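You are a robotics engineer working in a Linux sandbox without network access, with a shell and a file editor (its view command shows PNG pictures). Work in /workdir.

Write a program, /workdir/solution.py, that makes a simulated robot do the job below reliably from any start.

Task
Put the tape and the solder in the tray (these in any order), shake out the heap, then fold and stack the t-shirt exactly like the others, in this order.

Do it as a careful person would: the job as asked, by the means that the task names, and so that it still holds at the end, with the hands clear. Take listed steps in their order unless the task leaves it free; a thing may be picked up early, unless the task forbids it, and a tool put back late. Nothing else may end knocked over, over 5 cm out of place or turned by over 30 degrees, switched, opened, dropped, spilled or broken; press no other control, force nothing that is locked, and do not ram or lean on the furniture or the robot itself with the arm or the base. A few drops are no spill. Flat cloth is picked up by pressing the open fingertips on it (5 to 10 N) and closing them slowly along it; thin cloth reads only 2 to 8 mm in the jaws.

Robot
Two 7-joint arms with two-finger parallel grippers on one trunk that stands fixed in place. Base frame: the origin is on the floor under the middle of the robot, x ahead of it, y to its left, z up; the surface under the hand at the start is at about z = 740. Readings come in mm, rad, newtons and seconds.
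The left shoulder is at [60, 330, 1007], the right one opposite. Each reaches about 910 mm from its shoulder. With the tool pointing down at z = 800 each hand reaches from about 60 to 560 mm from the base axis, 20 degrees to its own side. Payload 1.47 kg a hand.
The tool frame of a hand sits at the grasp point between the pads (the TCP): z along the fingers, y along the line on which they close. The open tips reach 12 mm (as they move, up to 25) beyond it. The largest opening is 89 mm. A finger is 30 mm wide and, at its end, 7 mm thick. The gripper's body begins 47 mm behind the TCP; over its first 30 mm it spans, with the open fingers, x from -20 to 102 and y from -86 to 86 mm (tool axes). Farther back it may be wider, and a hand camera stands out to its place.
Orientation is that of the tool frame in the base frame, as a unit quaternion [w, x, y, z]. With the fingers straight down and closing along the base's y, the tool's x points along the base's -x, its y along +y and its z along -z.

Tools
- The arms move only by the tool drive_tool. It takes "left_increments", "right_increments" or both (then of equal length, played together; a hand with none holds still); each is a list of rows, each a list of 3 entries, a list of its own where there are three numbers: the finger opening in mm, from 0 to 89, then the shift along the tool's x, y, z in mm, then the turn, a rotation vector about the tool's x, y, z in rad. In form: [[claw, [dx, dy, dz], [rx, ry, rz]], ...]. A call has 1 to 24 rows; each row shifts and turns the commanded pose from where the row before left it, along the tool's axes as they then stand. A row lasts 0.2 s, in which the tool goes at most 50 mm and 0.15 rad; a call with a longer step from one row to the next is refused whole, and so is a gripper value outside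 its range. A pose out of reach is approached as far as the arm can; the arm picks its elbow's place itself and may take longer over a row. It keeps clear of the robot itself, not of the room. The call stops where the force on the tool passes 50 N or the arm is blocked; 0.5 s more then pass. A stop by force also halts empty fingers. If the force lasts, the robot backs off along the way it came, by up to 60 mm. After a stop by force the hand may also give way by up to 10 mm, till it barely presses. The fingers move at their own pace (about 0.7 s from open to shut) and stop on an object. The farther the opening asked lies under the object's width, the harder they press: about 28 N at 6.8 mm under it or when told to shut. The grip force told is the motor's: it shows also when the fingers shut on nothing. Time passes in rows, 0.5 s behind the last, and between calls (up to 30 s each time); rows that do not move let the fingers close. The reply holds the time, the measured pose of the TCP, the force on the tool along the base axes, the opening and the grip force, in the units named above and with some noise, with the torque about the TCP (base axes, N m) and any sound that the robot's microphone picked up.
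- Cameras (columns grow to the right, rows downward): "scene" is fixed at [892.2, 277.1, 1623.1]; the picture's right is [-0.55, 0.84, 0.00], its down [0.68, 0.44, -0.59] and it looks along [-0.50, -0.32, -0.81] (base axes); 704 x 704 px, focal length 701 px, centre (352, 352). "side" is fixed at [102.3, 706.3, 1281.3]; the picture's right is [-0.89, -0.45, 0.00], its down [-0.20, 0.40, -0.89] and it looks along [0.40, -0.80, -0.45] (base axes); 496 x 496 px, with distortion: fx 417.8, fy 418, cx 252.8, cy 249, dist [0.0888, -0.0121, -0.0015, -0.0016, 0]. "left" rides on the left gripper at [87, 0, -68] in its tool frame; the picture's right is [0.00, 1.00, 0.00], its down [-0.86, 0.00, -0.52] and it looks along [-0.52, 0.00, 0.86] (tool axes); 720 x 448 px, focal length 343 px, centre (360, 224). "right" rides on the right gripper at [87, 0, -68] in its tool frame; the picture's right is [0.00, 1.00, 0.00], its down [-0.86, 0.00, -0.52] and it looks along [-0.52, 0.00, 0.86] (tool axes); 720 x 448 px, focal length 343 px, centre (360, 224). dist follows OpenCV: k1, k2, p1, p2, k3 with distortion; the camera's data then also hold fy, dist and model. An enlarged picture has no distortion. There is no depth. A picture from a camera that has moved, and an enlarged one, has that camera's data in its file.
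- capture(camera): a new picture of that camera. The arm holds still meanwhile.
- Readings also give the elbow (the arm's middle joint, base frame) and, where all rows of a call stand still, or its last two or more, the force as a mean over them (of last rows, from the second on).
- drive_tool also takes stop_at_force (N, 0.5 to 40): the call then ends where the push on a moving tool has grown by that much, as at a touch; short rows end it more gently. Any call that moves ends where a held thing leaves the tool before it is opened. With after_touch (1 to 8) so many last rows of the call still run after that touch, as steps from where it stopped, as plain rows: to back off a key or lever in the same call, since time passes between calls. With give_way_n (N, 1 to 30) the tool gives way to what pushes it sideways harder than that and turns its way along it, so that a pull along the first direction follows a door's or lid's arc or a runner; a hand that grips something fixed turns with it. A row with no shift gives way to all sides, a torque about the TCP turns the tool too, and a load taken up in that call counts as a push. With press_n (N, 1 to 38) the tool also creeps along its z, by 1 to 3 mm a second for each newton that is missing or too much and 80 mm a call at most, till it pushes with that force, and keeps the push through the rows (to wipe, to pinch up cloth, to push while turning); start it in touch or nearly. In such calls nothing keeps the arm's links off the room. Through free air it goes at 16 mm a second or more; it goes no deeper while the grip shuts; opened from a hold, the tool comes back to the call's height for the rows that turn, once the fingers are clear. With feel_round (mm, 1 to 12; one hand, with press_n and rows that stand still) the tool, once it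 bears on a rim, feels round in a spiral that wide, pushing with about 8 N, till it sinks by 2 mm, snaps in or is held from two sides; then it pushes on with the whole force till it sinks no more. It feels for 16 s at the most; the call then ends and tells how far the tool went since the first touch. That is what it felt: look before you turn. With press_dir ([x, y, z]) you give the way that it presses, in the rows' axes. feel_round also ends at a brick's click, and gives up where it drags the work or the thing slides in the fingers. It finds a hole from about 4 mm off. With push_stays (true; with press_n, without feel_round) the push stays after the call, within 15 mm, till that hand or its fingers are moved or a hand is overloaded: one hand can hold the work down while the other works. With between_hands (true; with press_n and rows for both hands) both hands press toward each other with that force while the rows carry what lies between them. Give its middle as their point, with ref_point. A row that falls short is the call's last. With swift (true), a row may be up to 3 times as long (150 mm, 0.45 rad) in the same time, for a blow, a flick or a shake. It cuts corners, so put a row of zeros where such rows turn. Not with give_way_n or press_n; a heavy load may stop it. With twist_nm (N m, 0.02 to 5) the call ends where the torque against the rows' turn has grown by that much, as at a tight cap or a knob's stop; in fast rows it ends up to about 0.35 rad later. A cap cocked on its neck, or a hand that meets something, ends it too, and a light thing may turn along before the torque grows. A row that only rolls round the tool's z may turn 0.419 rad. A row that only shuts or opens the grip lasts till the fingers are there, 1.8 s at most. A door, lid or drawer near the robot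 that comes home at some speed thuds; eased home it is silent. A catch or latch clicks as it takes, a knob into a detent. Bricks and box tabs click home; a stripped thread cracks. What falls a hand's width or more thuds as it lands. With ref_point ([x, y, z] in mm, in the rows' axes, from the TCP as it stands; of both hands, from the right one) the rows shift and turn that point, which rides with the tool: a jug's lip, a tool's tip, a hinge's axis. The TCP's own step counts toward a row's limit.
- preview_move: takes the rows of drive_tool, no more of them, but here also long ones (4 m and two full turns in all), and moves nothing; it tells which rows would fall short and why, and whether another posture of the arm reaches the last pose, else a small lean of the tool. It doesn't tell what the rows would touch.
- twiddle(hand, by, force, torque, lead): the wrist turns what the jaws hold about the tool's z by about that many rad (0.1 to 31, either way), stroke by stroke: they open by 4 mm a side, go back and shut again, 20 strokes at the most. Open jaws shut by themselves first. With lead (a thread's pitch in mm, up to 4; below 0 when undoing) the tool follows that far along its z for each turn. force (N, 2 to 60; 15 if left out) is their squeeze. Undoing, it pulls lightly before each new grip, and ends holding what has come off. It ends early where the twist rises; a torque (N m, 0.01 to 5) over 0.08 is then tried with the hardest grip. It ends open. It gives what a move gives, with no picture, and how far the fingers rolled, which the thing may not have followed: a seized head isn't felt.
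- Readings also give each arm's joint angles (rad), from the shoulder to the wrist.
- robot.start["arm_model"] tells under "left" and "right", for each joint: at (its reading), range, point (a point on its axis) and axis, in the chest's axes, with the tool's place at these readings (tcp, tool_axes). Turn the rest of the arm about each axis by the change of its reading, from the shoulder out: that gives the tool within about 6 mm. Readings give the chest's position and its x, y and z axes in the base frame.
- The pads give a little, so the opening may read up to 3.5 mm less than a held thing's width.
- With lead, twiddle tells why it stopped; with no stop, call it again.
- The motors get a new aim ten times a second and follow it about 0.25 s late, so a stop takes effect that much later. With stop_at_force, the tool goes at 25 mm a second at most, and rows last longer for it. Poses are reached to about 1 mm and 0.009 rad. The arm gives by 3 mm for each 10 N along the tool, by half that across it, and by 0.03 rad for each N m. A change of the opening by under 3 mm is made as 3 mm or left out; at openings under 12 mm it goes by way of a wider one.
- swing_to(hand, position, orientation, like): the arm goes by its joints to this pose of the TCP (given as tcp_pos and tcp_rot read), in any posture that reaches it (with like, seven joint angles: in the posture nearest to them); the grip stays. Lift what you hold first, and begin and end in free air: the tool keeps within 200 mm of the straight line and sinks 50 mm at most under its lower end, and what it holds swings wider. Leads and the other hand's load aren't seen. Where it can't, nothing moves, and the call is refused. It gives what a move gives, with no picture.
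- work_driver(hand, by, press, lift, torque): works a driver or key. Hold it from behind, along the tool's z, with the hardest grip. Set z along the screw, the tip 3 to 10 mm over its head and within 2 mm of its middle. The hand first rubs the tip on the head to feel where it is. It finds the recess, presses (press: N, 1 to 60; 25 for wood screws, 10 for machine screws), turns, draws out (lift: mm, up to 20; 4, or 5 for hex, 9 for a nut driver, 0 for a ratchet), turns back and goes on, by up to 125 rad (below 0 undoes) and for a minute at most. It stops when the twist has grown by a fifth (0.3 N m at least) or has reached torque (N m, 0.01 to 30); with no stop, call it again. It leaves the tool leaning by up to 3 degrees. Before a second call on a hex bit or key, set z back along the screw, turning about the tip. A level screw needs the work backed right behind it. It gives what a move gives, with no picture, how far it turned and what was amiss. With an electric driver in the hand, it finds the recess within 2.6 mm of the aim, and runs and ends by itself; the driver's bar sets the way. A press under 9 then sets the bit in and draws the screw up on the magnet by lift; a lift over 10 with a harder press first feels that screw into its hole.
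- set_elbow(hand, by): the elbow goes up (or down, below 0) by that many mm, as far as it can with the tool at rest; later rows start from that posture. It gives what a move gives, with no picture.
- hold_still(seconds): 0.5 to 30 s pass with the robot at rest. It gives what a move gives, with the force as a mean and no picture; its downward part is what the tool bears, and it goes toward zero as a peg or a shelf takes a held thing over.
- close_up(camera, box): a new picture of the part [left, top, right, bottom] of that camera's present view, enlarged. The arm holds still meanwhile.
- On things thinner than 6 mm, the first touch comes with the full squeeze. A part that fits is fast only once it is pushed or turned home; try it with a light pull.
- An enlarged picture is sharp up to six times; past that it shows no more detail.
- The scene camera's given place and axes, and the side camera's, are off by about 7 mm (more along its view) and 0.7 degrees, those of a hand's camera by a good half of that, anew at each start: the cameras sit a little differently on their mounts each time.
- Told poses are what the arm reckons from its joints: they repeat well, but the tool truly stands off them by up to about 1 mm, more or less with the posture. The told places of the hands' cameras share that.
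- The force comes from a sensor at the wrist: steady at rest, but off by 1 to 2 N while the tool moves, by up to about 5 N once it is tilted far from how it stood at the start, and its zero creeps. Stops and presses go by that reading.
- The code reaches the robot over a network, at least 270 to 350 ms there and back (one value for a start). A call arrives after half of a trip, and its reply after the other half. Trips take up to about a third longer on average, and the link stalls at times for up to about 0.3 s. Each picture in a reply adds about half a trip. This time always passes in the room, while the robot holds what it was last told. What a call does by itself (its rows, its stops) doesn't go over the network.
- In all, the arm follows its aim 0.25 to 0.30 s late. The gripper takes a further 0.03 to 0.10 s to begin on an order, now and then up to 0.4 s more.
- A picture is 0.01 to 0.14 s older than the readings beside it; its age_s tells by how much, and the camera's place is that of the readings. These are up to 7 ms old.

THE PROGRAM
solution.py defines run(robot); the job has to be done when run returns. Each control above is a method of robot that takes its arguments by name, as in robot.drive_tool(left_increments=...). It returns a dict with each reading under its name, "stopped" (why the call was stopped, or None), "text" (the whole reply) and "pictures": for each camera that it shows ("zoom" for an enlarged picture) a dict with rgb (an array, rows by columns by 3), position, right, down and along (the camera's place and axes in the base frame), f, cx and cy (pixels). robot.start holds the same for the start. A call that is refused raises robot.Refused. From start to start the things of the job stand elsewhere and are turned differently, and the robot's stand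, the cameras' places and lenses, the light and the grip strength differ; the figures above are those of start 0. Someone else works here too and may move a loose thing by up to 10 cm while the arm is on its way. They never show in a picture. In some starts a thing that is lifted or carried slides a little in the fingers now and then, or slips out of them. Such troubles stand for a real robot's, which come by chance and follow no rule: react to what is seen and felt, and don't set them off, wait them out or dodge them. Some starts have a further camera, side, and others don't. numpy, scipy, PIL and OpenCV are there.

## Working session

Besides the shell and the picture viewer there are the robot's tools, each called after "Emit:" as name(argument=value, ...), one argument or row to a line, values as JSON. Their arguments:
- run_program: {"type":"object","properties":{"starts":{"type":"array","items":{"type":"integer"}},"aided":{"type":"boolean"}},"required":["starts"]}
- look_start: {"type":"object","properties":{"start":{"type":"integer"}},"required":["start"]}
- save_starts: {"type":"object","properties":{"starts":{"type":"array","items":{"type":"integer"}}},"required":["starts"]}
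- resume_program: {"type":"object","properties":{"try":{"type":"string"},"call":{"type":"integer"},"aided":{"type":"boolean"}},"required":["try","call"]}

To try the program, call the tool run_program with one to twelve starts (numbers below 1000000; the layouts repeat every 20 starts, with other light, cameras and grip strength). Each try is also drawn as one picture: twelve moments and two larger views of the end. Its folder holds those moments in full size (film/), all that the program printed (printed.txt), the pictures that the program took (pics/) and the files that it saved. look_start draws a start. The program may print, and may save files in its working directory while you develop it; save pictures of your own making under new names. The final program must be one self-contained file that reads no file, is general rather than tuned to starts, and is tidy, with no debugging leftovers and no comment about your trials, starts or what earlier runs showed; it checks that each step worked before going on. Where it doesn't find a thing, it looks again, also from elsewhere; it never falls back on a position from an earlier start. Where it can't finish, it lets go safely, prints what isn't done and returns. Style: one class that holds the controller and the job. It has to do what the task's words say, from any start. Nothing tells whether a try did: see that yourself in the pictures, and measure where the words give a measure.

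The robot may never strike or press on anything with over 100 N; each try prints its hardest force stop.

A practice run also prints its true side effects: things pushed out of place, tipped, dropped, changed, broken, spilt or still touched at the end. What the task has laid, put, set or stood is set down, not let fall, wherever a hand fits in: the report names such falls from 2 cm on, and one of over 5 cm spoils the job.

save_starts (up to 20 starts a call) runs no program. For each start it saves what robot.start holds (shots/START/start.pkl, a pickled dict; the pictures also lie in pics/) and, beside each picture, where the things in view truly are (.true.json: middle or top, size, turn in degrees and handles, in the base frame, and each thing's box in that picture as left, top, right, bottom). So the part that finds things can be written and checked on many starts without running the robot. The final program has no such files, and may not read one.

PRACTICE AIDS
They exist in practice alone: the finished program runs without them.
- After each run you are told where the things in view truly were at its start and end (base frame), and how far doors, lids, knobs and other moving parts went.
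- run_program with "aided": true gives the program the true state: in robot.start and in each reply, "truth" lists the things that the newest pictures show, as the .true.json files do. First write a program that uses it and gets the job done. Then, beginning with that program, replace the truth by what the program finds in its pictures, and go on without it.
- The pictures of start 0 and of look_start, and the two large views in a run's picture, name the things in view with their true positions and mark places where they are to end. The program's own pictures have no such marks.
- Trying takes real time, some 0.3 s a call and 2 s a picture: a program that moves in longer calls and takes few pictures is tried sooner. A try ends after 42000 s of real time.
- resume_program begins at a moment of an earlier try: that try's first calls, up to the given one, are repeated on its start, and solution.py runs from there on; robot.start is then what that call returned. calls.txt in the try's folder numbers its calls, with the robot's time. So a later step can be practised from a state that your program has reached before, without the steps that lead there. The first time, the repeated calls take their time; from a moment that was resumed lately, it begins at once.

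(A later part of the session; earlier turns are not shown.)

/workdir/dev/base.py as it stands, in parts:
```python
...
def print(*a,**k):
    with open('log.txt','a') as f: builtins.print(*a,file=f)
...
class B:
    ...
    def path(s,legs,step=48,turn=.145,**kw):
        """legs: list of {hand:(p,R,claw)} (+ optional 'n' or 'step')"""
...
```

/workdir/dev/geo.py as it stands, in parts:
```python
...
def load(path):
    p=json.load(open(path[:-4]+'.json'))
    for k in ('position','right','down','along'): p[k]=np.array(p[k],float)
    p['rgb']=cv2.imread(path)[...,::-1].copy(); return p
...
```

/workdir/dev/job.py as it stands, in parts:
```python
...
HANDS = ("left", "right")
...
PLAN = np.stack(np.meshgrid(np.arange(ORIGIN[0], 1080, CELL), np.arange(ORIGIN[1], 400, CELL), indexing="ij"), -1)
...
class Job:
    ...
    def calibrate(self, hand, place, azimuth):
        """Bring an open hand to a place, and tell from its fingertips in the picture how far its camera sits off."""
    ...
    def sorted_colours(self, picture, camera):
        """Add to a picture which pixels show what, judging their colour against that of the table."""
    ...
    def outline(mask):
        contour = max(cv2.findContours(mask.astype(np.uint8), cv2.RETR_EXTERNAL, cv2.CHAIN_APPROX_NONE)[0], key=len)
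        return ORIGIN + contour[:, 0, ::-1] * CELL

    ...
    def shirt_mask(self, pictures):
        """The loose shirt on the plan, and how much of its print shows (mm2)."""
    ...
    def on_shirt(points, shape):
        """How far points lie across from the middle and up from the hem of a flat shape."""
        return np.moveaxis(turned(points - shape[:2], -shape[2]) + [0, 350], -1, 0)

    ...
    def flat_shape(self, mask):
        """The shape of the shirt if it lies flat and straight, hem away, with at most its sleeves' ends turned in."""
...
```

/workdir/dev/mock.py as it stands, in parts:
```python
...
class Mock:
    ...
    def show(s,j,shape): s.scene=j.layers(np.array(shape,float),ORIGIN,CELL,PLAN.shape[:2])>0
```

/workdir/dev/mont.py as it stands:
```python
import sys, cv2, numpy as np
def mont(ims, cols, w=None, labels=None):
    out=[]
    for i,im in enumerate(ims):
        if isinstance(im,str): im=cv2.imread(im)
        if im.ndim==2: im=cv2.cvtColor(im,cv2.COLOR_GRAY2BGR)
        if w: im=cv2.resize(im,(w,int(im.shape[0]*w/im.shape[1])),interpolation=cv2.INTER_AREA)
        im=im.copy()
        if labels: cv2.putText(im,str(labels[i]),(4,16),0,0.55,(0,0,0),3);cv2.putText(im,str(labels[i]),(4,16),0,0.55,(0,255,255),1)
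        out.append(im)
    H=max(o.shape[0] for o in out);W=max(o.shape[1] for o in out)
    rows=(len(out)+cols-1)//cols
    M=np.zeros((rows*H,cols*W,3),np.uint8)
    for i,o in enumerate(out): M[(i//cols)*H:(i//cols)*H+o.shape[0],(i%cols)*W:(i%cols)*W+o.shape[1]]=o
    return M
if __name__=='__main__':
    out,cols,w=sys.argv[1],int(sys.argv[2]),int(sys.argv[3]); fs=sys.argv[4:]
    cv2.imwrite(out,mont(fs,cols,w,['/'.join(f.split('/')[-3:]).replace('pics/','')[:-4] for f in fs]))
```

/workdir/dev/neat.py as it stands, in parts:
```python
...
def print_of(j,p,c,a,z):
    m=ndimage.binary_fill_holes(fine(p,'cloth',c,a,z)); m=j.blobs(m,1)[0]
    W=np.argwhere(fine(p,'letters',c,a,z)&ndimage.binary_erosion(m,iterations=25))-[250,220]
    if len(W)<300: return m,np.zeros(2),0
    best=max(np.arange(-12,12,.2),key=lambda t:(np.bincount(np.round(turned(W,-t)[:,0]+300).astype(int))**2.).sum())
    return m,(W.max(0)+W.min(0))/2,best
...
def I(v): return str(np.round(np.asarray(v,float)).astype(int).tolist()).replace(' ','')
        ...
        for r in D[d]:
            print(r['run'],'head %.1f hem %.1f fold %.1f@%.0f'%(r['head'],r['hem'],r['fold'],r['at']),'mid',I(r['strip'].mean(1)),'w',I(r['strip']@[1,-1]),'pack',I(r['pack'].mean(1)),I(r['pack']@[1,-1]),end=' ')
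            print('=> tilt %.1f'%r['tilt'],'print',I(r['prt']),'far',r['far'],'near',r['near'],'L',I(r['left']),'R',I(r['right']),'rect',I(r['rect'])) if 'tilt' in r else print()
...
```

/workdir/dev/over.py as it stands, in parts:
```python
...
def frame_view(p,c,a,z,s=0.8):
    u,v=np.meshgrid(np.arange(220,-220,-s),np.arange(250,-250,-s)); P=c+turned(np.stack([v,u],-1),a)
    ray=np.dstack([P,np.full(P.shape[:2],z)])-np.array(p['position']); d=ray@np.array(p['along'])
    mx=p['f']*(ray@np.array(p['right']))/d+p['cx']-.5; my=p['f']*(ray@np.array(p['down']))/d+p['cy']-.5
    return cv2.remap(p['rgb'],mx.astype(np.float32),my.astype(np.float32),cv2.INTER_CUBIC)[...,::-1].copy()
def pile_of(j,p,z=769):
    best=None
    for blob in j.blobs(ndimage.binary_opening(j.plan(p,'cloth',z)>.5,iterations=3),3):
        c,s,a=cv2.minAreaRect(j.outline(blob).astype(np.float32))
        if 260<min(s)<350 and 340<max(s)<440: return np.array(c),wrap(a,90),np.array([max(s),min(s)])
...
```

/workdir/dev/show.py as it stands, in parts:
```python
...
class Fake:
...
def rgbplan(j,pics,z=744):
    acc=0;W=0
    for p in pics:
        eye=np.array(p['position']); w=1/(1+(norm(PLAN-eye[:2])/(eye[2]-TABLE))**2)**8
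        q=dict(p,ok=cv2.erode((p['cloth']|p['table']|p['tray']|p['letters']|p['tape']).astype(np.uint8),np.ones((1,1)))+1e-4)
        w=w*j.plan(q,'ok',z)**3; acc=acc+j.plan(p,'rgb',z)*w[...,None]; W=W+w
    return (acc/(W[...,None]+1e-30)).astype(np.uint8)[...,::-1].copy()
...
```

View /workdir/runs/043_start44/film.png

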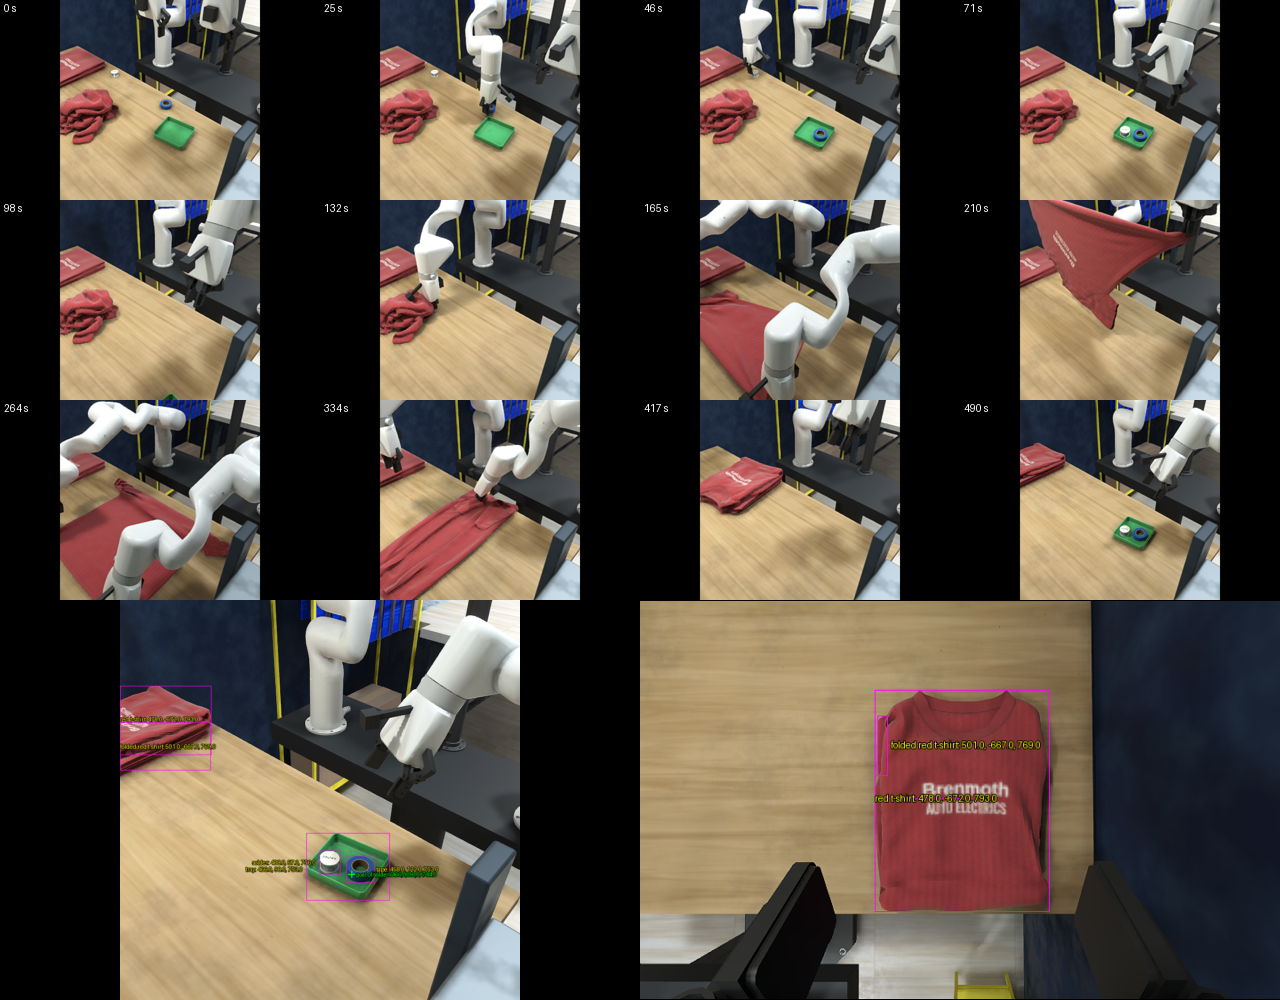

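```bash
cd /workdir; cat > dev/stacks.py <<'EOF'
"""stacks.py out batch...: overlay and measures of every stacking (no log needed)"""
import sys; sys.path.insert(0,'/workdir/dev')
from over import *
from neat import fine, print_of, I
import glob, os, json
def stackings(d):
    fs=sorted(glob.glob(d+'/pics/*_right.png')); P=[np.array(json.load(open(f[:-3]+'json'))['position']) if 0 else load(f)['position'] for f in fs]
    near=[abs(p[2]-1313)<9 and -500<p[1]<-240 for p in P]; sur=[p[2]>1350 and abs(p[1]+210)<30 for p in P]
    return [(fs[i],fs[i+2]) for i in range(len(fs)-2) if near[i] and sur[i+1] and near[i+2]]
if __name__=='__main__':
    ims=[];labs=[]
    for d in sorted(sum((glob.glob('runs/'+b+'*') for b in sys.argv[2:]),[])):
        for i,pr in enumerate(stackings(d)):
            j=Job(Fake()); p0,p1=(j.sorted_colours(load(f),'right') for f in pr); got=pile_of(j,p0)
            if got is None: print(d,'no pile'); continue
            c,a,sz=got; _,w0,t0=print_of(j,p0,c,a,779); m1,w1,t1=print_of(j,p1,c,a,795)
            Q=np.argwhere(m1)-[250,220]; rows=[Q[Q[:,0]==x][:,1] for x in range(-140,140,5)]; rows=[q for q in rows if len(q)]
            le,ri=np.array([q.max() for q in rows]),np.array([-q.min() for q in rows])
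            print(d[5:],i,'pile',I(c),round(a,1),I(sz),'tilt %.1f'%(t1-t0),'print',I(w1-w0),'far',Q[:,0].max(),'near',-Q[:,0].min(),'L',I([np.median(le),Q[:,1].max()]),'R',I([np.median(ri),-Q[:,1].min()]),'rect',I(sorted(cv2.minAreaRect(Q.astype(np.float32))[1])))
            im=frame_view(p1,c,a,790); im=np.clip((im/255.)**1.15*330,0,255).astype(np.uint8)
            for m,col in ((0,(255,255,0)),(25,(0,255,255))):
                h=np.array([186,143])+m; cv2.rectangle(im,(int((220-h[1])/.8),int((250-h[0])/.8)),(int((220+h[1])/.8),int((250+h[0])/.8)),col,1)
            ims.append(im[20:-20,30:-30]); labs.append(d[5:]+'.%d'%i)
    cv2.imwrite(sys.argv[1],mont(ims,5,380,labs))
EOF
python dev/stacks.py view/st043.png 043
```

```text
043_start40 0 pile [479,-366] 7.5 [359,296] tilt 8.6 print [24,12] far 188 near 188 L [156,167] R [139,156] rect [321,369]
043_start40 1 pile [483,-347] 5.9 [361,288] tilt -2.4 print [36,-10] far 195 near 181 L [140,147] R [145,157] rect [299,379]
043_start41 0 pile [478,-367] 8.1 [357,287] tilt 0.0 print [21,-5] far 185 near 185 L [137,142] R [136,143] rect [284,368]
043_start42 0 pile [478,-355] 8.3 [357,287] tilt 1.0 print [29,-2] far 190 near 184 L [137,148] R [136,141] rect [289,373]
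043_start43 0 pile [474,-382] 8.1 [357,286] tilt 4.4 print [34,20] far 191 near 175 L [154,163] R [154,171] rect [331,365]
043_start43 1 pile [485,-368] 7.2 [356,285] tilt 3.8 print [24,9] far 189 near 182 L [139,143] R [138,151] rect [294,371]
043_start44 0 pile [472,-371] 8.5 [360,290] tilt -1.2 print [21,-14] far 183 near 192 L [137,143] R [140,150] rect [293,375]
043_start45 0 pile [475,-371] 8.5 [356,283] tilt 3.8 print [23,2] far 190 near 183 L [135,144] R [148,155] rect [293,378]
043_start46 0 pile [472,-364] 10.1 [354,283] tilt 4.6 print [26,0] far 189 near 186 L [139,142] R [133,139] rect [282,372]
043_start47 0 pile [484,-352] 7.6 [355,288] tilt 3.2 print [23,0] far 190 near 180 L [144,149] R [142,152] rect [301,370]
043_start48 0 pile [475,-370] 9.9 [357,288] tilt 4.8 print [36,2] far 192 near 184 L [143,151] R [138,140] rect [290,376]
043_start49 0 pile [475,-350] 9.7 [359,288] tilt 2.0 print [24,-16] far 194 near 187 L [134,137] R [145,152] rect [289,380]
043_start50 0 pile [472,-375] 9.9 [355,286] tilt 3.8 print [26,-5] far 182 near 185 L [144,149] R [134,137] rect [286,366]
043_start51 0 pile [475,-380] 8.3 [358,290] tilt 5.8 print [47,14] far 204 near 179 L [147,151] R [144,155] rect [306,379]
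043_start51 1 pile [481,-379] 5.8 [361,290] tilt -1.0 print [34,-8] far 190 near 180 L [140,143] R [143,151] rect [292,370]
```

View /workdir/view/st043.png

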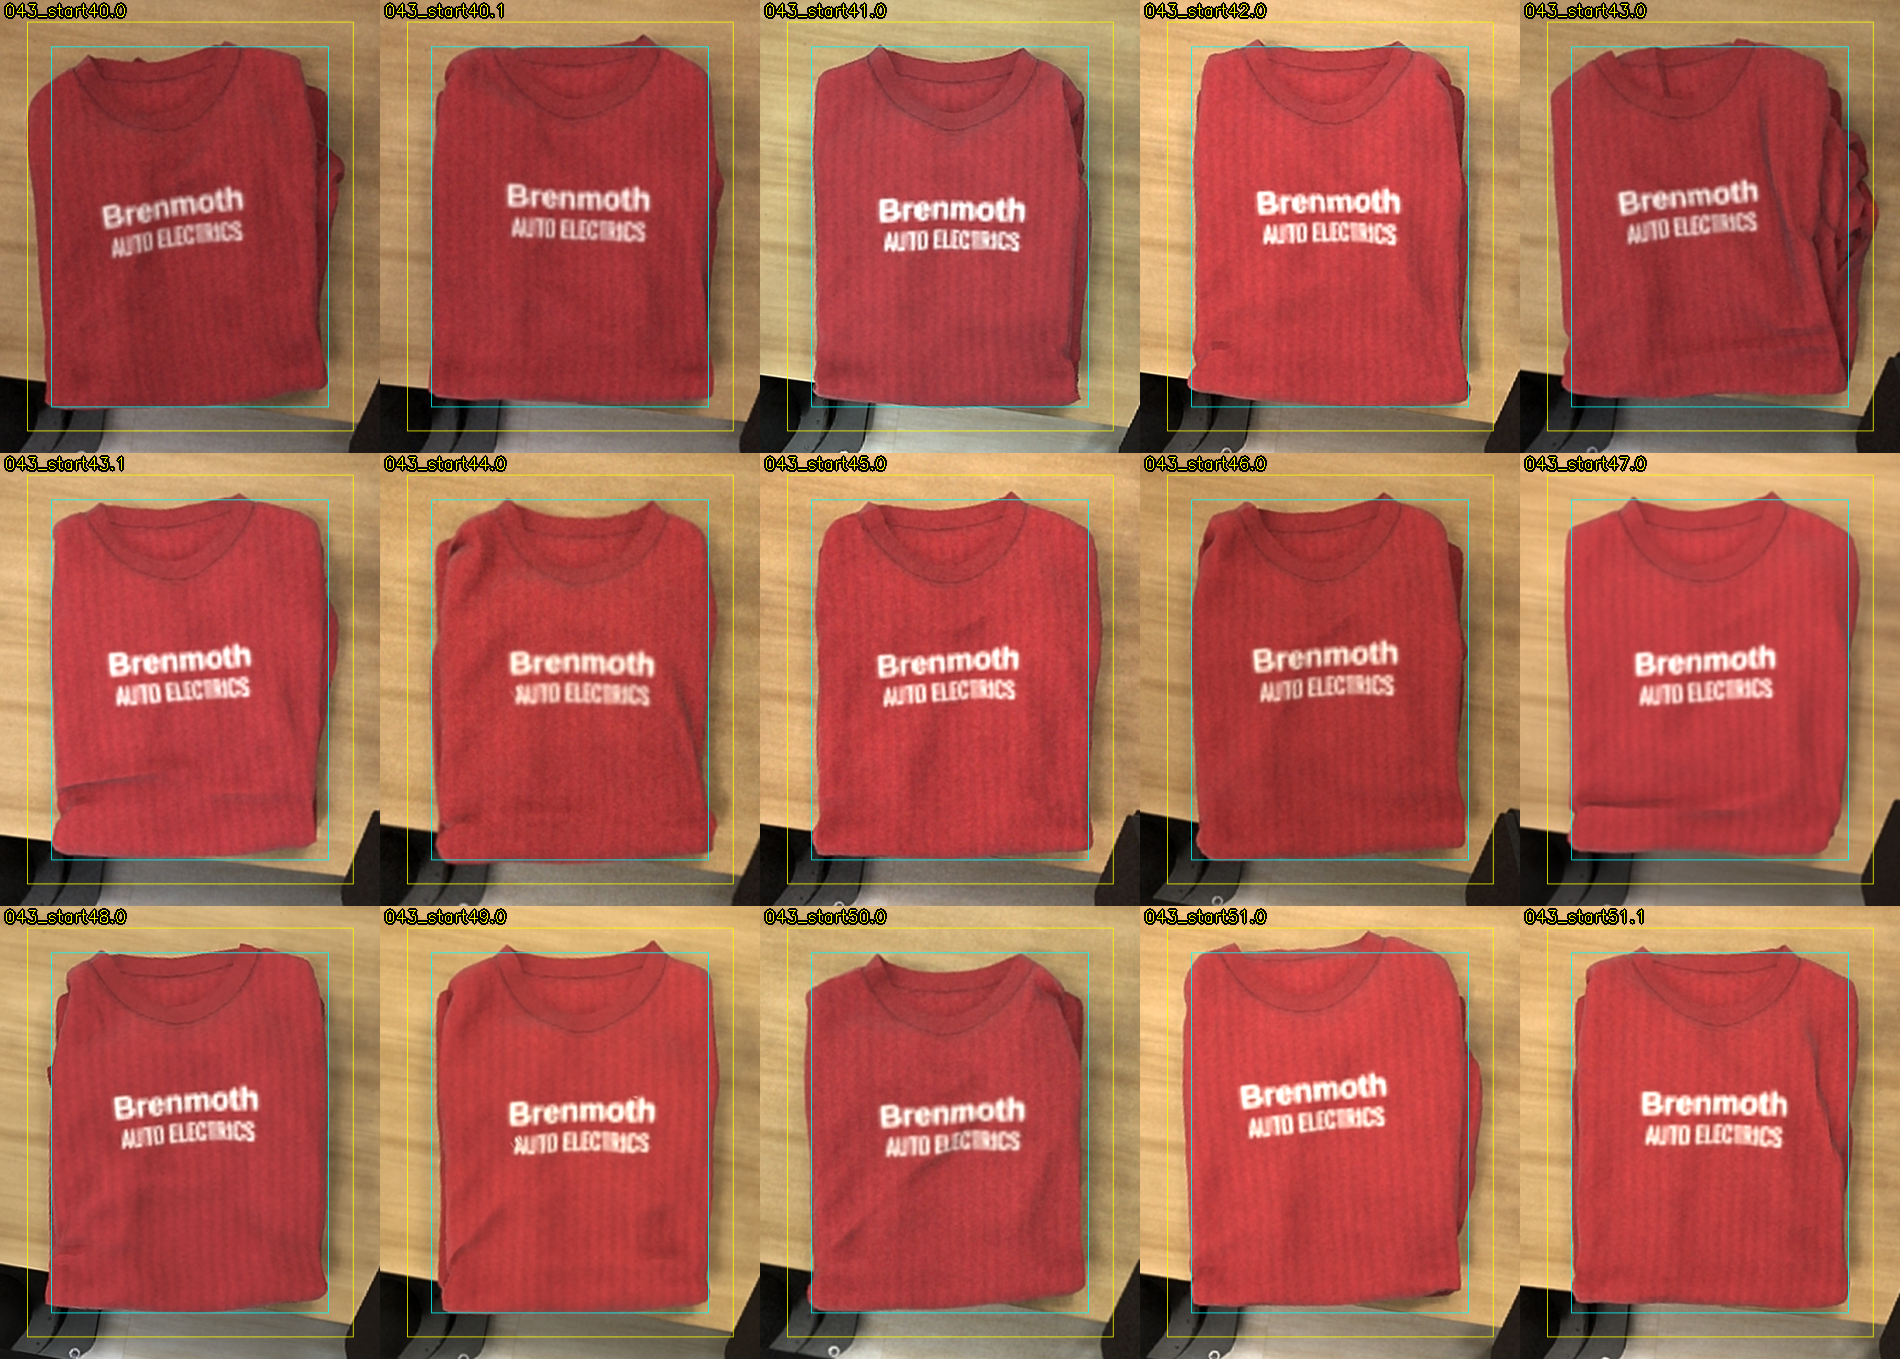

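```bash
cd /workdir; cat > dev/ends.py <<'EOF'
"""ends.py out batch truthfile: the last picture of the pile against the pile's true place"""
import sys; sys.path.insert(0,'/workdir/dev')
from over import *
from neat import fine, print_of, I
import glob, os, json
def mount(d):
    fs=sorted(glob.glob(d+'/pics/*_right.png'))[1:3]; j=Job(Fake()); it=iter(fs)
    j.picture=lambda h: load(next(it)); j.swing=lambda *a:None
    j.calibrate('right',None,0); return j.mount['right']
if __name__=='__main__':
    T={int(l.split()[0]):list(map(float,l.split()[1:])) for l in open(sys.argv[3])}
    ims=[];labs=[]
    for d in sorted(glob.glob('runs/'+sys.argv[2]+'*')):
        s=int(d.split('start')[1]); 
        if s not in T: continue
        x,y,t=T[s]; c=np.array([x,y]); a=t+90
        p=load(sorted(glob.glob(d+'/pics/*_right.png'))[-1]); m=mount(d)
        p['position']=p['position']+m@[p[k] for k in('right','down','along')]
        j=Job(Fake()); p=j.sorted_colours(p,'right'); m1,w1,t1=print_of(j,p,c,a,790)
        Q=np.argwhere(m1)-[250,220]; rows=[Q[Q[:,0]==x][:,1] for x in range(-140,140,5)]; rows=[q for q in rows if len(q)]
        le,ri=np.array([q.max() for q in rows]),np.array([-q.min() for q in rows])
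        print(d[5:],'mount',I(m),'tilt %.1f'%t1,'print',I(w1),'far',Q[:,0].max(),'near',-Q[:,0].min(),'L',I([np.median(le),Q[:,1].max()]),'R',I([np.median(ri),-Q[:,1].min()]),'box',I(Q.max(0)-Q.min(0)),'rect',I(sorted(cv2.minAreaRect(Q.astype(np.float32))[1])))
        im=frame_view(p,c,a,790); im=np.clip((im/255.)**1.15*330,0,255).astype(np.uint8)
        for m,col in ((0,(255,255,0)),(25,(0,255,255))):
            h=np.array([186,143])+m; cv2.rectangle(im,(int((220-h[1])/.8),int((250-h[0])/.8)),(int((220+h[1])/.8),int((250+h[0])/.8)),col,1)
        ims.append(im[20:-20,30:-30]); labs.append(d[5:])
    cv2.imwrite(sys.argv[1],mont(ims,4,400,labs))
EOF
cat > dev/t043.txt <<'EOF'
40 504 -686 -85
41 544 -682 -88
42 540 -662 -91
43 528 -695 -94
44 501 -667 -89
45 553 -668 -95
46 541 -667 -76
47 539 -688 -84
48 516 -663 -90
49 533 -665 -90
50 509 -702 -89
51 484 -689 -88
EOF
python dev/ends.py view/en043.png 043 dev/t043.txt
```

```text
043_start40 mount [1,0,2] tilt -2.6 print [12,-6] far 193 near 185 L [143,149] R [146,157] box [378,306] rect [300,379]
043_start41 mount [-3,-2,0] tilt 0.8 print [-2,-6] far 181 near 193 L [134,137] R [142,151] box [374,288] rect [287,375]
043_start42 mount [2,-3,0] tilt 1.0 print [7,1] far 190 near 189 L [137,144] R [140,147] box [379,291] rect [291,378]
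043_start43 mount [2,-1,-4] tilt 3.8 print [3,14] far 189 near 188 L [144,147] R [140,153] box [377,300] rect [300,377]
043_start44 mount [2,0,4] tilt -0.6 print [-4,-14] far 178 near 195 L [135,140] R [144,153] box [373,293] rect [293,373]
043_start45 mount [5,-2,-4] tilt 3.0 print [-1,1] far 188 near 192 L [136,145] R [154,161] box [380,306] rect [299,382]
043_start46 mount [3,-1,-8] tilt 4.4 print [5,-2] far 191 near 194 L [135,138] R [142,149] box [385,287] rect [288,380]
043_start47 mount [0,2,-5] tilt 3.0 print [1,4] far 190 near 188 L [146,150] R [146,157] box [378,307] rect [307,378]
043_start48 mount [0,4,-1] tilt 4.2 print [15,3] far 193 near 186 L [142,146] R [143,145] box [379,291] rect [290,380]
043_start49 mount [1,2,2] tilt 1.2 print [0,-16] far 190 near 192 L [130,134] R [151,157] box [382,291] rect [291,380]
043_start50 mount [0,3,-3] tilt 3.8 print [7,-6] far 185 near 186 L [143,147] R [140,145] box [371,292] rect [288,369]
043_start51 mount [0,-1,1] tilt -1.0 print [12,-6] far 191 near 184 L [140,143] R [148,157] box [375,300] rect [294,374]
```

View /workdir/view/en043.png

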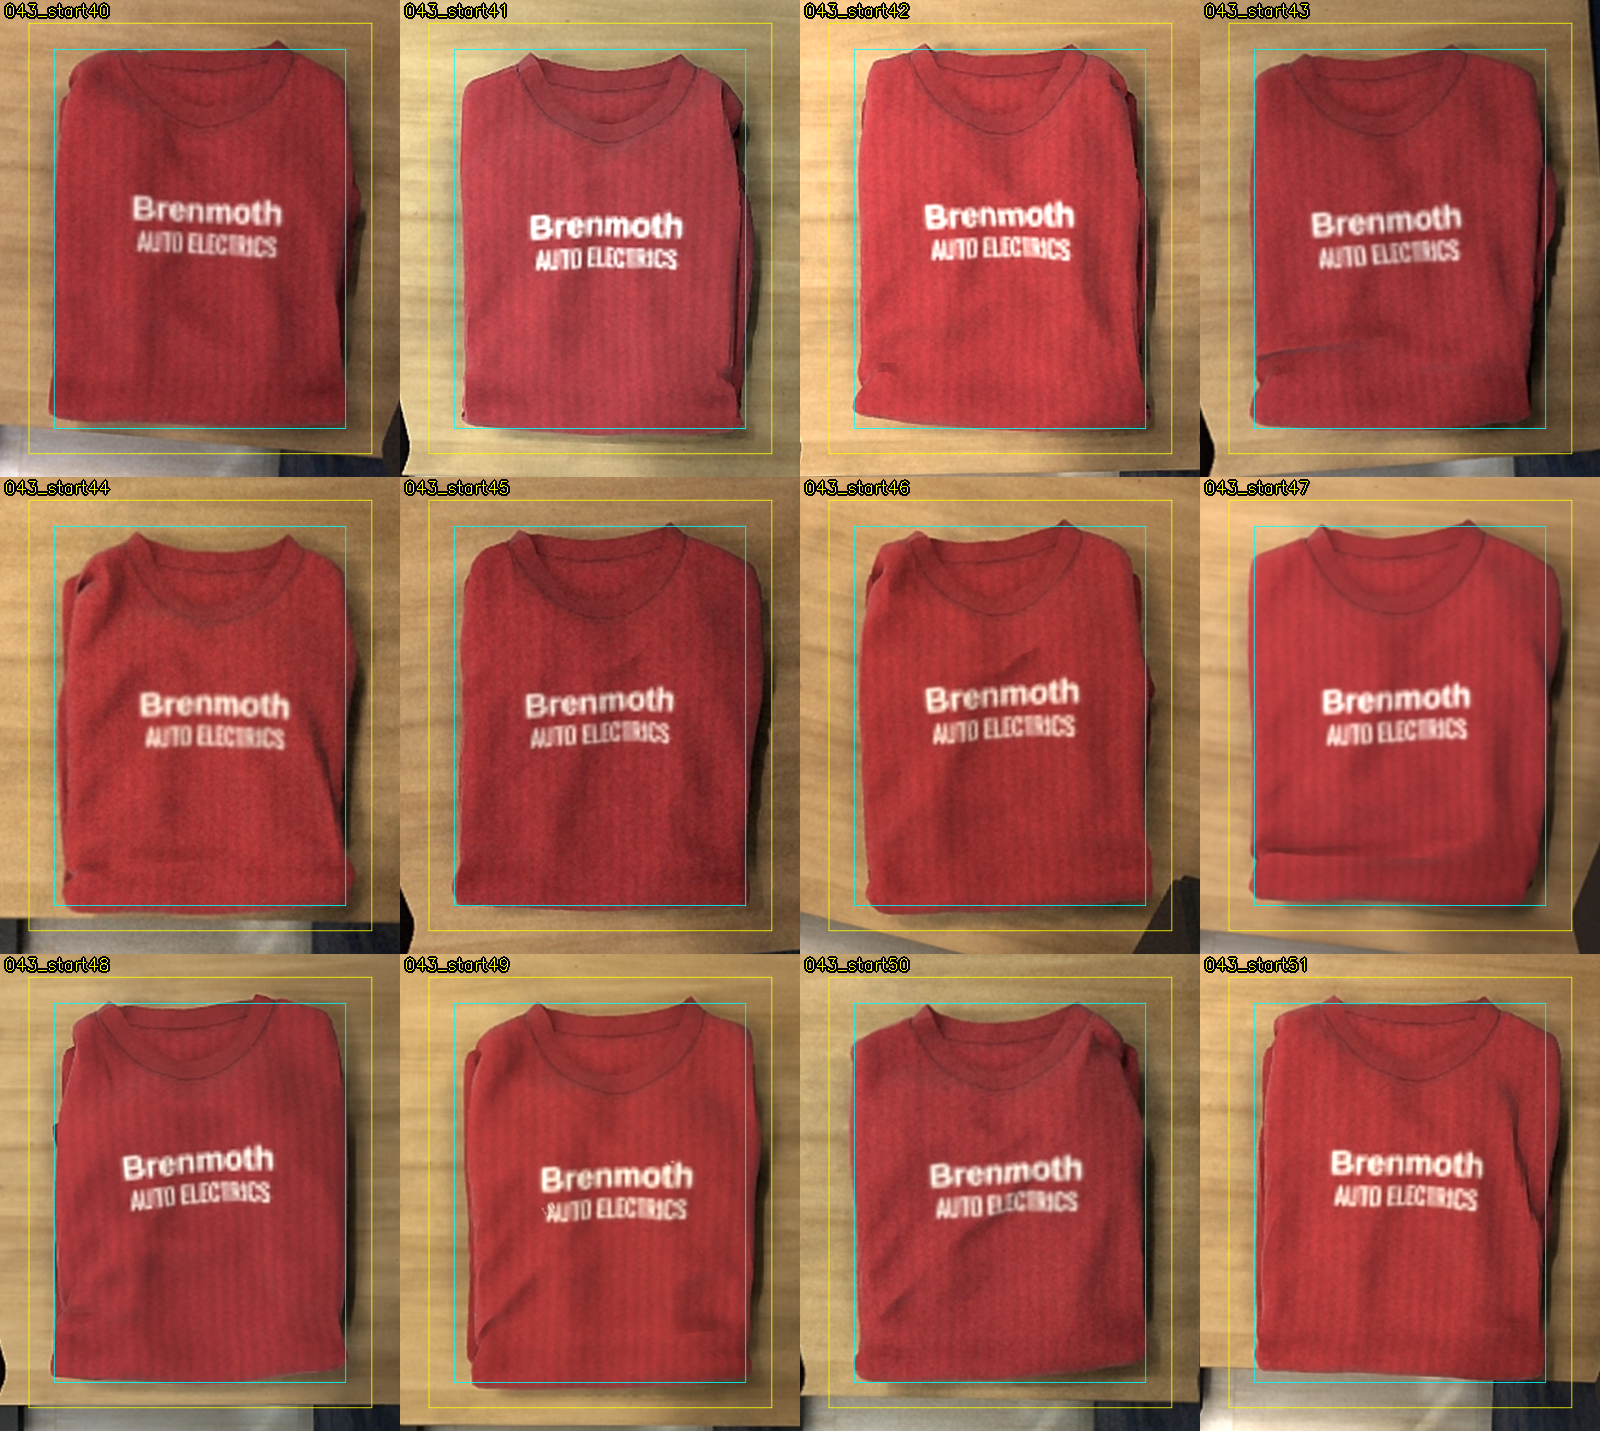

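```bash
cd /workdir; cat dev/show.py | head -60; cat > dev/folds.py <<'EOF'
"""folds.py out batch [starts]: plan views of the flat shirt and its three folds, with measures"""
import sys; sys.path.insert(0,'/workdir/dev')
from over import *
from neat import I
import show, glob, os, pickle
def mounts(d):
    out={}
    for h in HANDS:
        fs=sorted(glob.glob(d+f'/pics/*_{h}.png'))[1:3]; j=Job(Fake()); it=iter(fs)
        j.picture=lambda h: load(next(it)); j.swing=lambda *a:None
        j.calibrate(h,None,0); out[h]=j.mount[h]
    return out
def pic(j,f,h,M):
    p=load(f); p['position']=p['position']+M[h]@[p[k] for k in('right','down','along')]; return j.sorted_colours(p,h)
def surveys(d):
    M=mounts(d); j=Job(Fake()); S=[]
    for g in sorted(glob.glob(d+'/pics/*_right.png'))[1:]:
        k=int(os.path.basename(g)[:3]); f=f'{d}/pics/{k-1:03d}_left.png'; P=load(g)['position']
        if 1300<P[2]<1330 and P[1]<-240:
            got=pile_of(j,pic(j,g,'right',M))
            if got is not None: j.pile=got
        elif os.path.exists(f) and P[2]>1350:
            ps=[pic(j,f,'left',M),pic(j,g,'right',M)]
            try: m,L=j.shirt_mask(ps)
            except Trouble: continue
            S.append((k,m,L,show.rgbplan(j,ps)))
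    return j,S
def folds(d):
    j,S=surveys(d); out=[]
    for i,(k,m,L,_) in enumerate(S[:-3]):
        sh=j.flat_shape(m); ar=[x[1].sum()*4 for x in S[i:i+4]]
        if sh is None or L>1500 or not(150000<ar[2]<195000 and ar[3]<118000): continue
        def line(m,lo,hi,w):
            a,u=j.on_shirt(j.outline(m),sh); s=(abs(a)<w)&(u>lo)&(u<hi); p=np.polyfit(a[s],u[s],1); return np.degrees(p[0]),p[1]
        def edges(m,ups):
            a,u=j.on_shirt(PLAN[m],sh); return np.array([[a[abs(u-x)<8].max(),a[abs(u-x)<8].min()] if (abs(u-x)<8).any() else [0,0] for x in ups])
        r={'run':d[5:]+'.%d'%len(out),'head':sh[2],'hem':line(m,-100,100,200)[0],'shape':sh,'ims':[x[3] for x in S[i:i+5]],'masks':[x[1] for x in S[i:i+5]]}
        r['fold'],r['at']=line(S[i+3][1],200,420,110); r['strip']=edges(S[i+2][1],(40,170,300,430,500,560)); r['pack']=edges(S[i+3][1],(375,430,500,560))
        out.append(r)
    return out
def get(batches):
    F='dev/folds.pkl'; D=pickle.load(open(F,'rb')) if os.path.exists(F) else {}; R=[]
    for d in sorted(sum((glob.glob('runs/'+b+'*') for b in batches),[])):
        if d not in D: D[d]=folds(d)
        R+=D[d]
    pickle.dump(D,open(F,'wb')); return R
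if __name__=='__main__':
    R=get(sys.argv[2:])
    for r in R: print(r['run'],'head %.1f hem %.1f fold %.1f@%.0f'%(r['head'],r['hem'],r['fold'],r['at']),'L',I(r['strip'][:,0]),'R',I(-r['strip'][:,1]),'pack L',I(r['pack'][:,0]),'R',I(-r['pack'][:,1]))
EOF
python dev/folds.py x 043
```

```text
import sys,glob,time
sys.path.insert(0,'/workdir/dev')
from geo import load
from mont import mont
import job as J
from job import *
class Fake:
    start={}
def rgbplan(j,pics,z=744):
    acc=0;W=0
    for p in pics:
        eye=np.array(p['position']); w=1/(1+(norm(PLAN-eye[:2])/(eye[2]-TABLE))**2)**8
        q=dict(p,ok=cv2.erode((p['cloth']|p['table']|p['tray']|p['letters']|p['tape']).astype(np.uint8),np.ones((1,1)))+1e-4)
        w=w*j.plan(q,'ok',z)**3; acc=acc+j.plan(p,'rgb',z)*w[...,None]; W=W+w
    return (acc/(W[...,None]+1e-30)).astype(np.uint8)[...,::-1].copy()
def px(P): return np.round((np.asarray(P)-ORIGIN)/CELL).astype(np.int32)[...,::-1]
def draw(j,im,mask=None,shape=None,pts=()):
    im=im.copy()
    if mask is not None: im[mask&~ndimage.binary_erosion(mask)]=(255,255,255)
    if shape is not None:
        half=np.array(list(PATTERN.values()),float); ring=np.vstack([half,half[::-1]*[-1,1],half[:1]])
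        d=np.vstack([np.linspace(a,b,30) for a,b in zip(ring,ring[1:])])
        cv2.polylines(im,[np.ascontiguousarray(px(j.placed(d,shape)))],True,(255,255,0),1)
    for p in pts: cv2.circle(im,tuple(int(v) for v in px(p[:2])),4,(0,255,0),1)
    return np.ascontiguousarray(im[::-1,::-1])
if __name__=='__main__':
    ims=[];labs=[]
    for d in sys.argv[2:]:
        j=Job(Fake()); j.pile=(np.array([530,-700.]),0,np.array([420,350.]))
        pics=[j.sorted_colours(load(sorted(glob.glob(f'{d}/pics/*_{c}.png'))[-1]),c) for c in HANDS]
        t=time.time(); m,L=j.shirt_mask(pics); s,q=j.fit_shape(m)
        print(d,np.round(s),round(q,3),L,m.sum()*4,round(time.time()-t,1))
        ims.append(draw(j,rgbplan(j,pics),m,s)[40:,:540]); labs.append(d.split('/')[-1]+' %.2f'%q)
    cv2.imwrite(sys.argv[1],mont(ims,3,None,labs))
043_start40.0 head 89.9 hem -0.3 fold 0.1@332 L [123,133,138,138,144,142] R [105,115,126,124,120,122] pack L [146,142,146,142] R [134,126,124,126]
043_start41.0 head 89.4 hem 0.7 fold 0.7@334 L [125,132,138,135,136,136] R [113,120,126,127,122,120] pack L [136,135,134,138] R [137,133,130,130]
043_start42.0 head 90.5 hem 1.2 fold 1.4@334 L [115,128,131,131,131,138] R [111,124,133,125,113,110] pack L [140,135,131,138] R [136,129,117,122]
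043_start43.0 head 93.0 hem -2.9 fold 0.6@336 L [122,133,140,137,138,154] R [106,121,129,110,100,111] pack L [144,141,141,154] R [135,134,153,139]
043_start43.1 head 91.4 hem -0.3 fold -1.9@340 L [120,133,136,133,131,146] R [102,115,120,117,127,142] pack L [134,133,131,146] R [123,127,151,148]
043_start44.0 head 90.8 hem 0.1 fold -3.9@338 L [127,133,135,131,128,127] R [105,125,135,135,134,134] pack L [142,139,132,129] R [142,141,136,135]
043_start46.0 head 89.7 hem 0.3 fold -4.7@333 L [117,126,132,129,139,138] R [121,130,136,131,127,122] pack L [129,129,139,140] R [149,141,133,122]
043_start47.0 head 92.1 hem -0.8 fold -3.0@334 L [128,135,142,134,137,135] R [100,115,123,124,123,123] pack L [140,136,139,139] R [136,132,129,129]
043_start48.0 head 90.6 hem 1.1 fold 1.4@339 L [129,135,136,131,130,144] R [111,126,134,135,136,134] pack L [135,133,128,148] R [146,147,142,136]
043_start49.0 head 91.1 hem -1.4 fold -2.0@334 L [121,134,136,135,134,135] R [99,119,128,128,122,125] pack L [141,138,136,135] R [127,128,124,127]
043_start50.0 head 90.9 hem 0.5 fold -4.9@341 L [121,131,135,129,128,125] R [113,123,131,127,128,123] pack L [134,133,130,135] R [146,145,134,125]
043_start51.0 head 91.1 hem -1.4 fold -6.8@328 L [102,122,131,129,127,126] R [113,122,128,125,118,123] pack L [122,125,129,144] R [152,143,126,123]
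043_start51.1 head 92.7 hem -2.2 fold -0.2@341 L [129,133,133,125,121,115] R [111,121,131,135,138,145] pack L [137,133,123,119] R [138,140,150,151]
```

```bash
cd /workdir; cat > dev/fv.py <<'EOF'
import sys; sys.path.insert(0,'/workdir/dev')
from folds import *
R=get(sorted({a[:3] for a in sys.argv[2:]})); ims=[];labs=[]
for a in sys.argv[2:]:
    for r in R:
        if r['run']==a.replace(':','_start'):
            for im in r['ims'][:5]:
                v=np.ascontiguousarray(im[::-1,::-1])[60:420,10:410]; ims.append(np.clip((v/255.)**1.1*340,0,255).astype(np.uint8)); labs.append(r['run'])
cv2.imwrite(sys.argv[1],mont(ims,5,390,labs))
EOF
python dev/fv.py view/f.png 043:40.0 043:43.0 043:51.0 043:47.0
```

```text
(no output)
```

View /workdir/view/f.png

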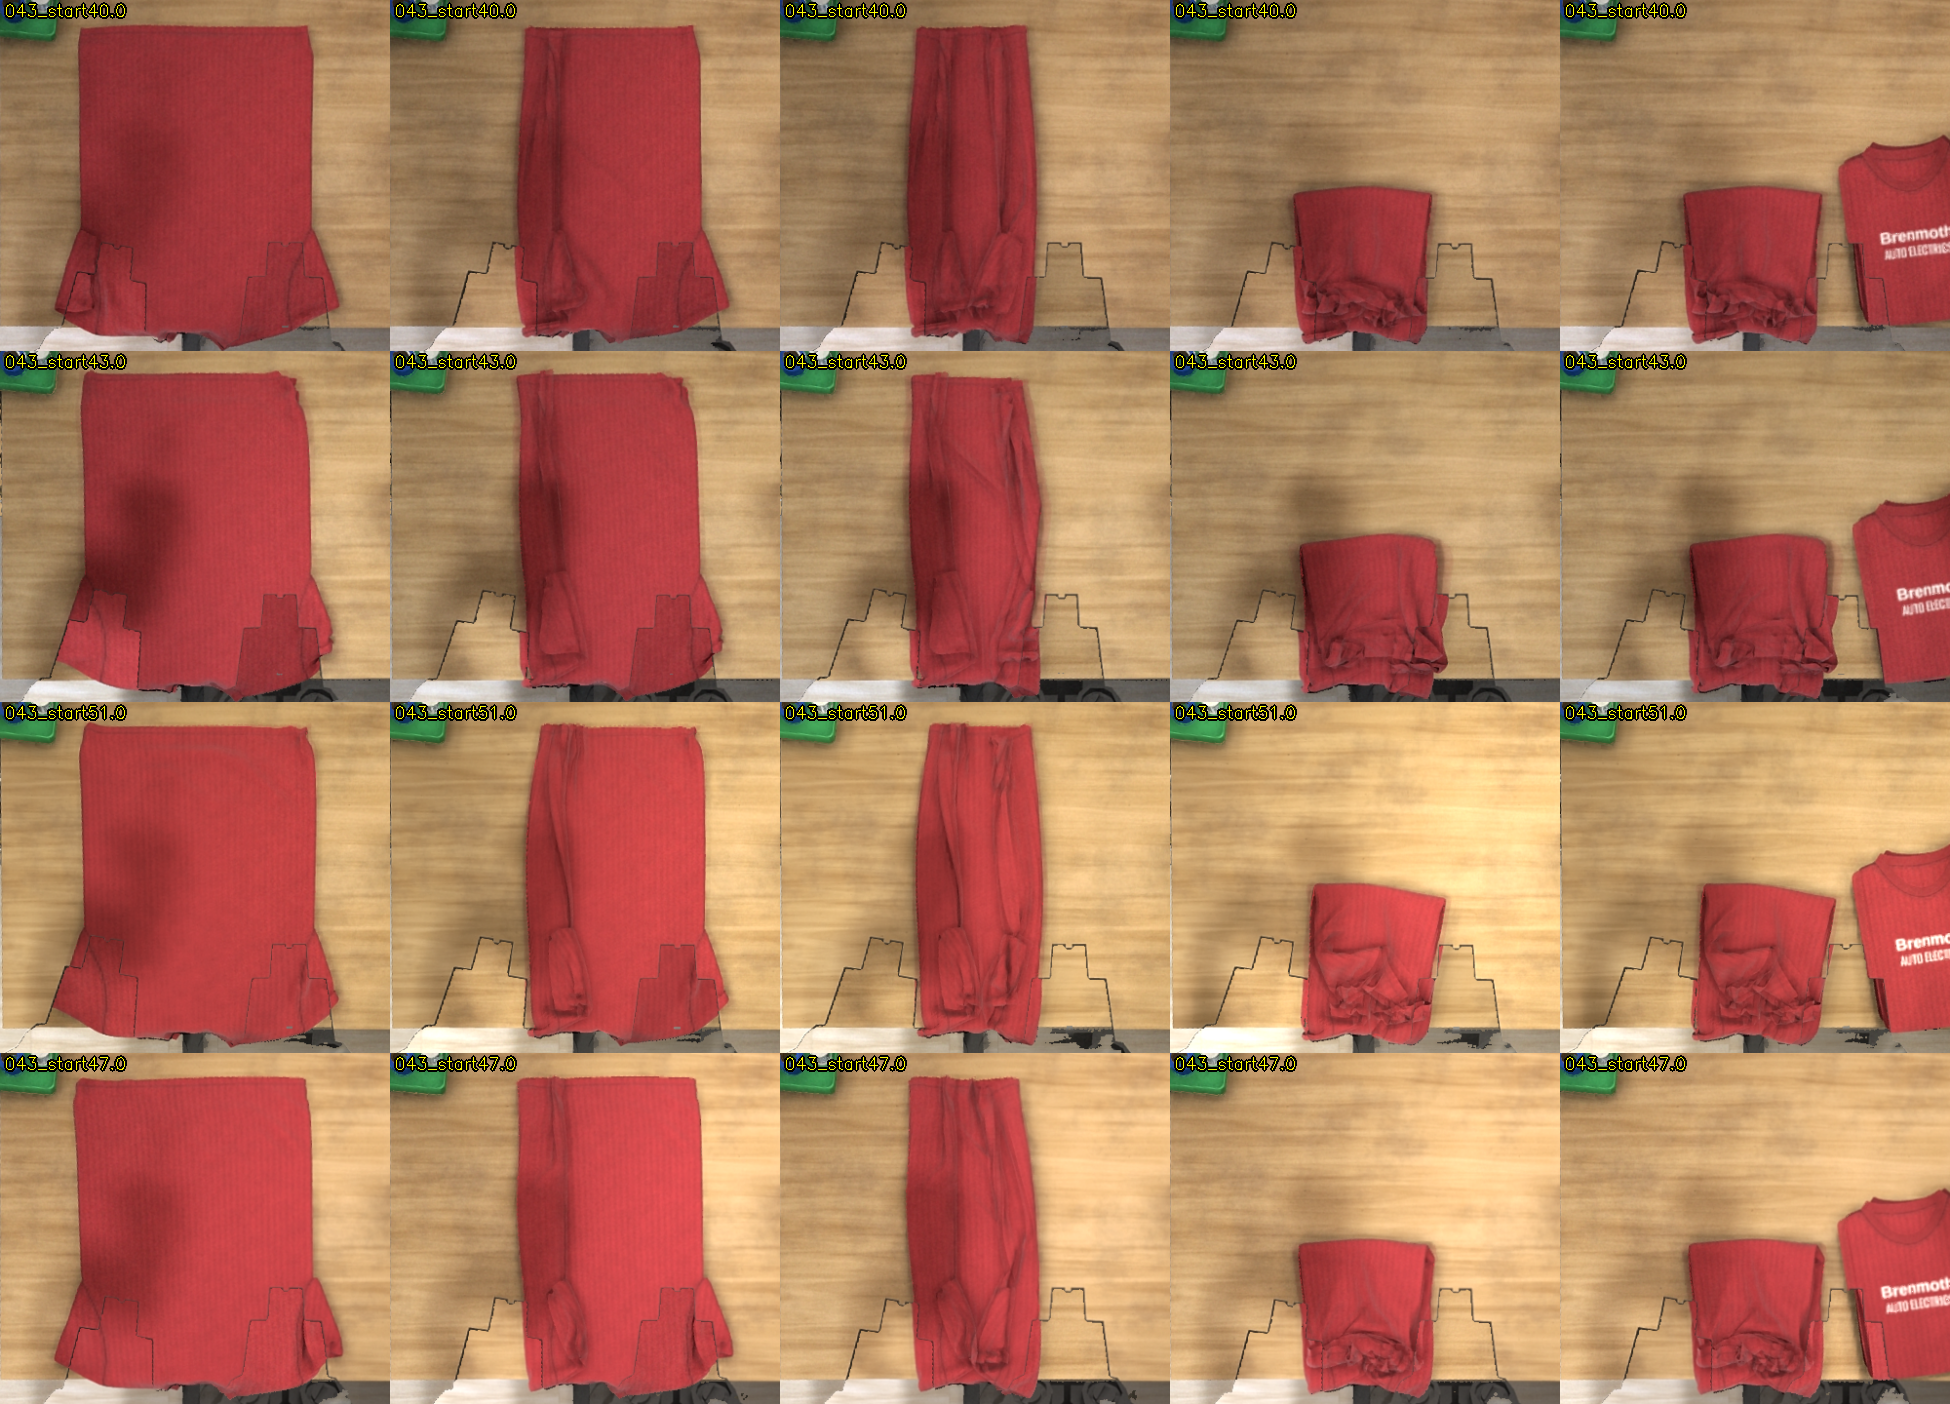

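```bash
cd /workdir; ls runs/043_start4[4-9]/film/ | grep -E "^(09|10)|runs" | tr '\n' ' '; python - <<'EOF'
import cv2,glob,sys
sys.path.insert(0,'dev')
from mont import mont
ims=[];labs=[]
for d in sorted(glob.glob('runs/043*')):
    f=sorted(glob.glob(d+'/film/*.png'))[10]; im=cv2.imread(f); print(f,im.shape)
    ims.append(cv2.resize(im[100:420,0:340],None,fx=1.4,fy=1.4,interpolation=cv2.INTER_CUBIC)); labs.append(d[9:]+' '+f[-8:-4])
cv2.imwrite('view/f.png',mont(ims,4,None,labs))
EOF
```

```text
runs/043_start44/film/: 09_334s.png 10_417s.png runs/043_start45/film/: 09_309s.png 10_369s.png runs/043_start46/film/: 09_333s.png 10_418s.png runs/043_start47/film/: 09_317s.png 10_397s.png runs/043_start48/film/: 09_315s.png 10_391s.png runs/043_start49/film/: 09_315s.png 10_375s.png runs/043_start40/film/10_820s.png (400, 640, 3)
runs/043_start41/film/10_380s.png (400, 640, 3)
runs/043_start42/film/10_429s.png (400, 640, 3)
runs/043_start43/film/10_871s.png (400, 640, 3)
runs/043_start44/film/10_417s.png (400, 640, 3)
runs/043_start45/film/10_369s.png (400, 640, 3)
runs/043_start46/film/10_418s.png (400, 640, 3)
runs/043_start47/film/10_397s.png (400, 640, 3)
runs/043_start48/film/10_391s.png (400, 640, 3)
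runs/043_start49/film/10_375s.png (400, 640, 3)
runs/043_start50/film/10_383s.png (400, 640, 3)
runs/043_start51/film/10_754s.png (400, 640, 3)
```

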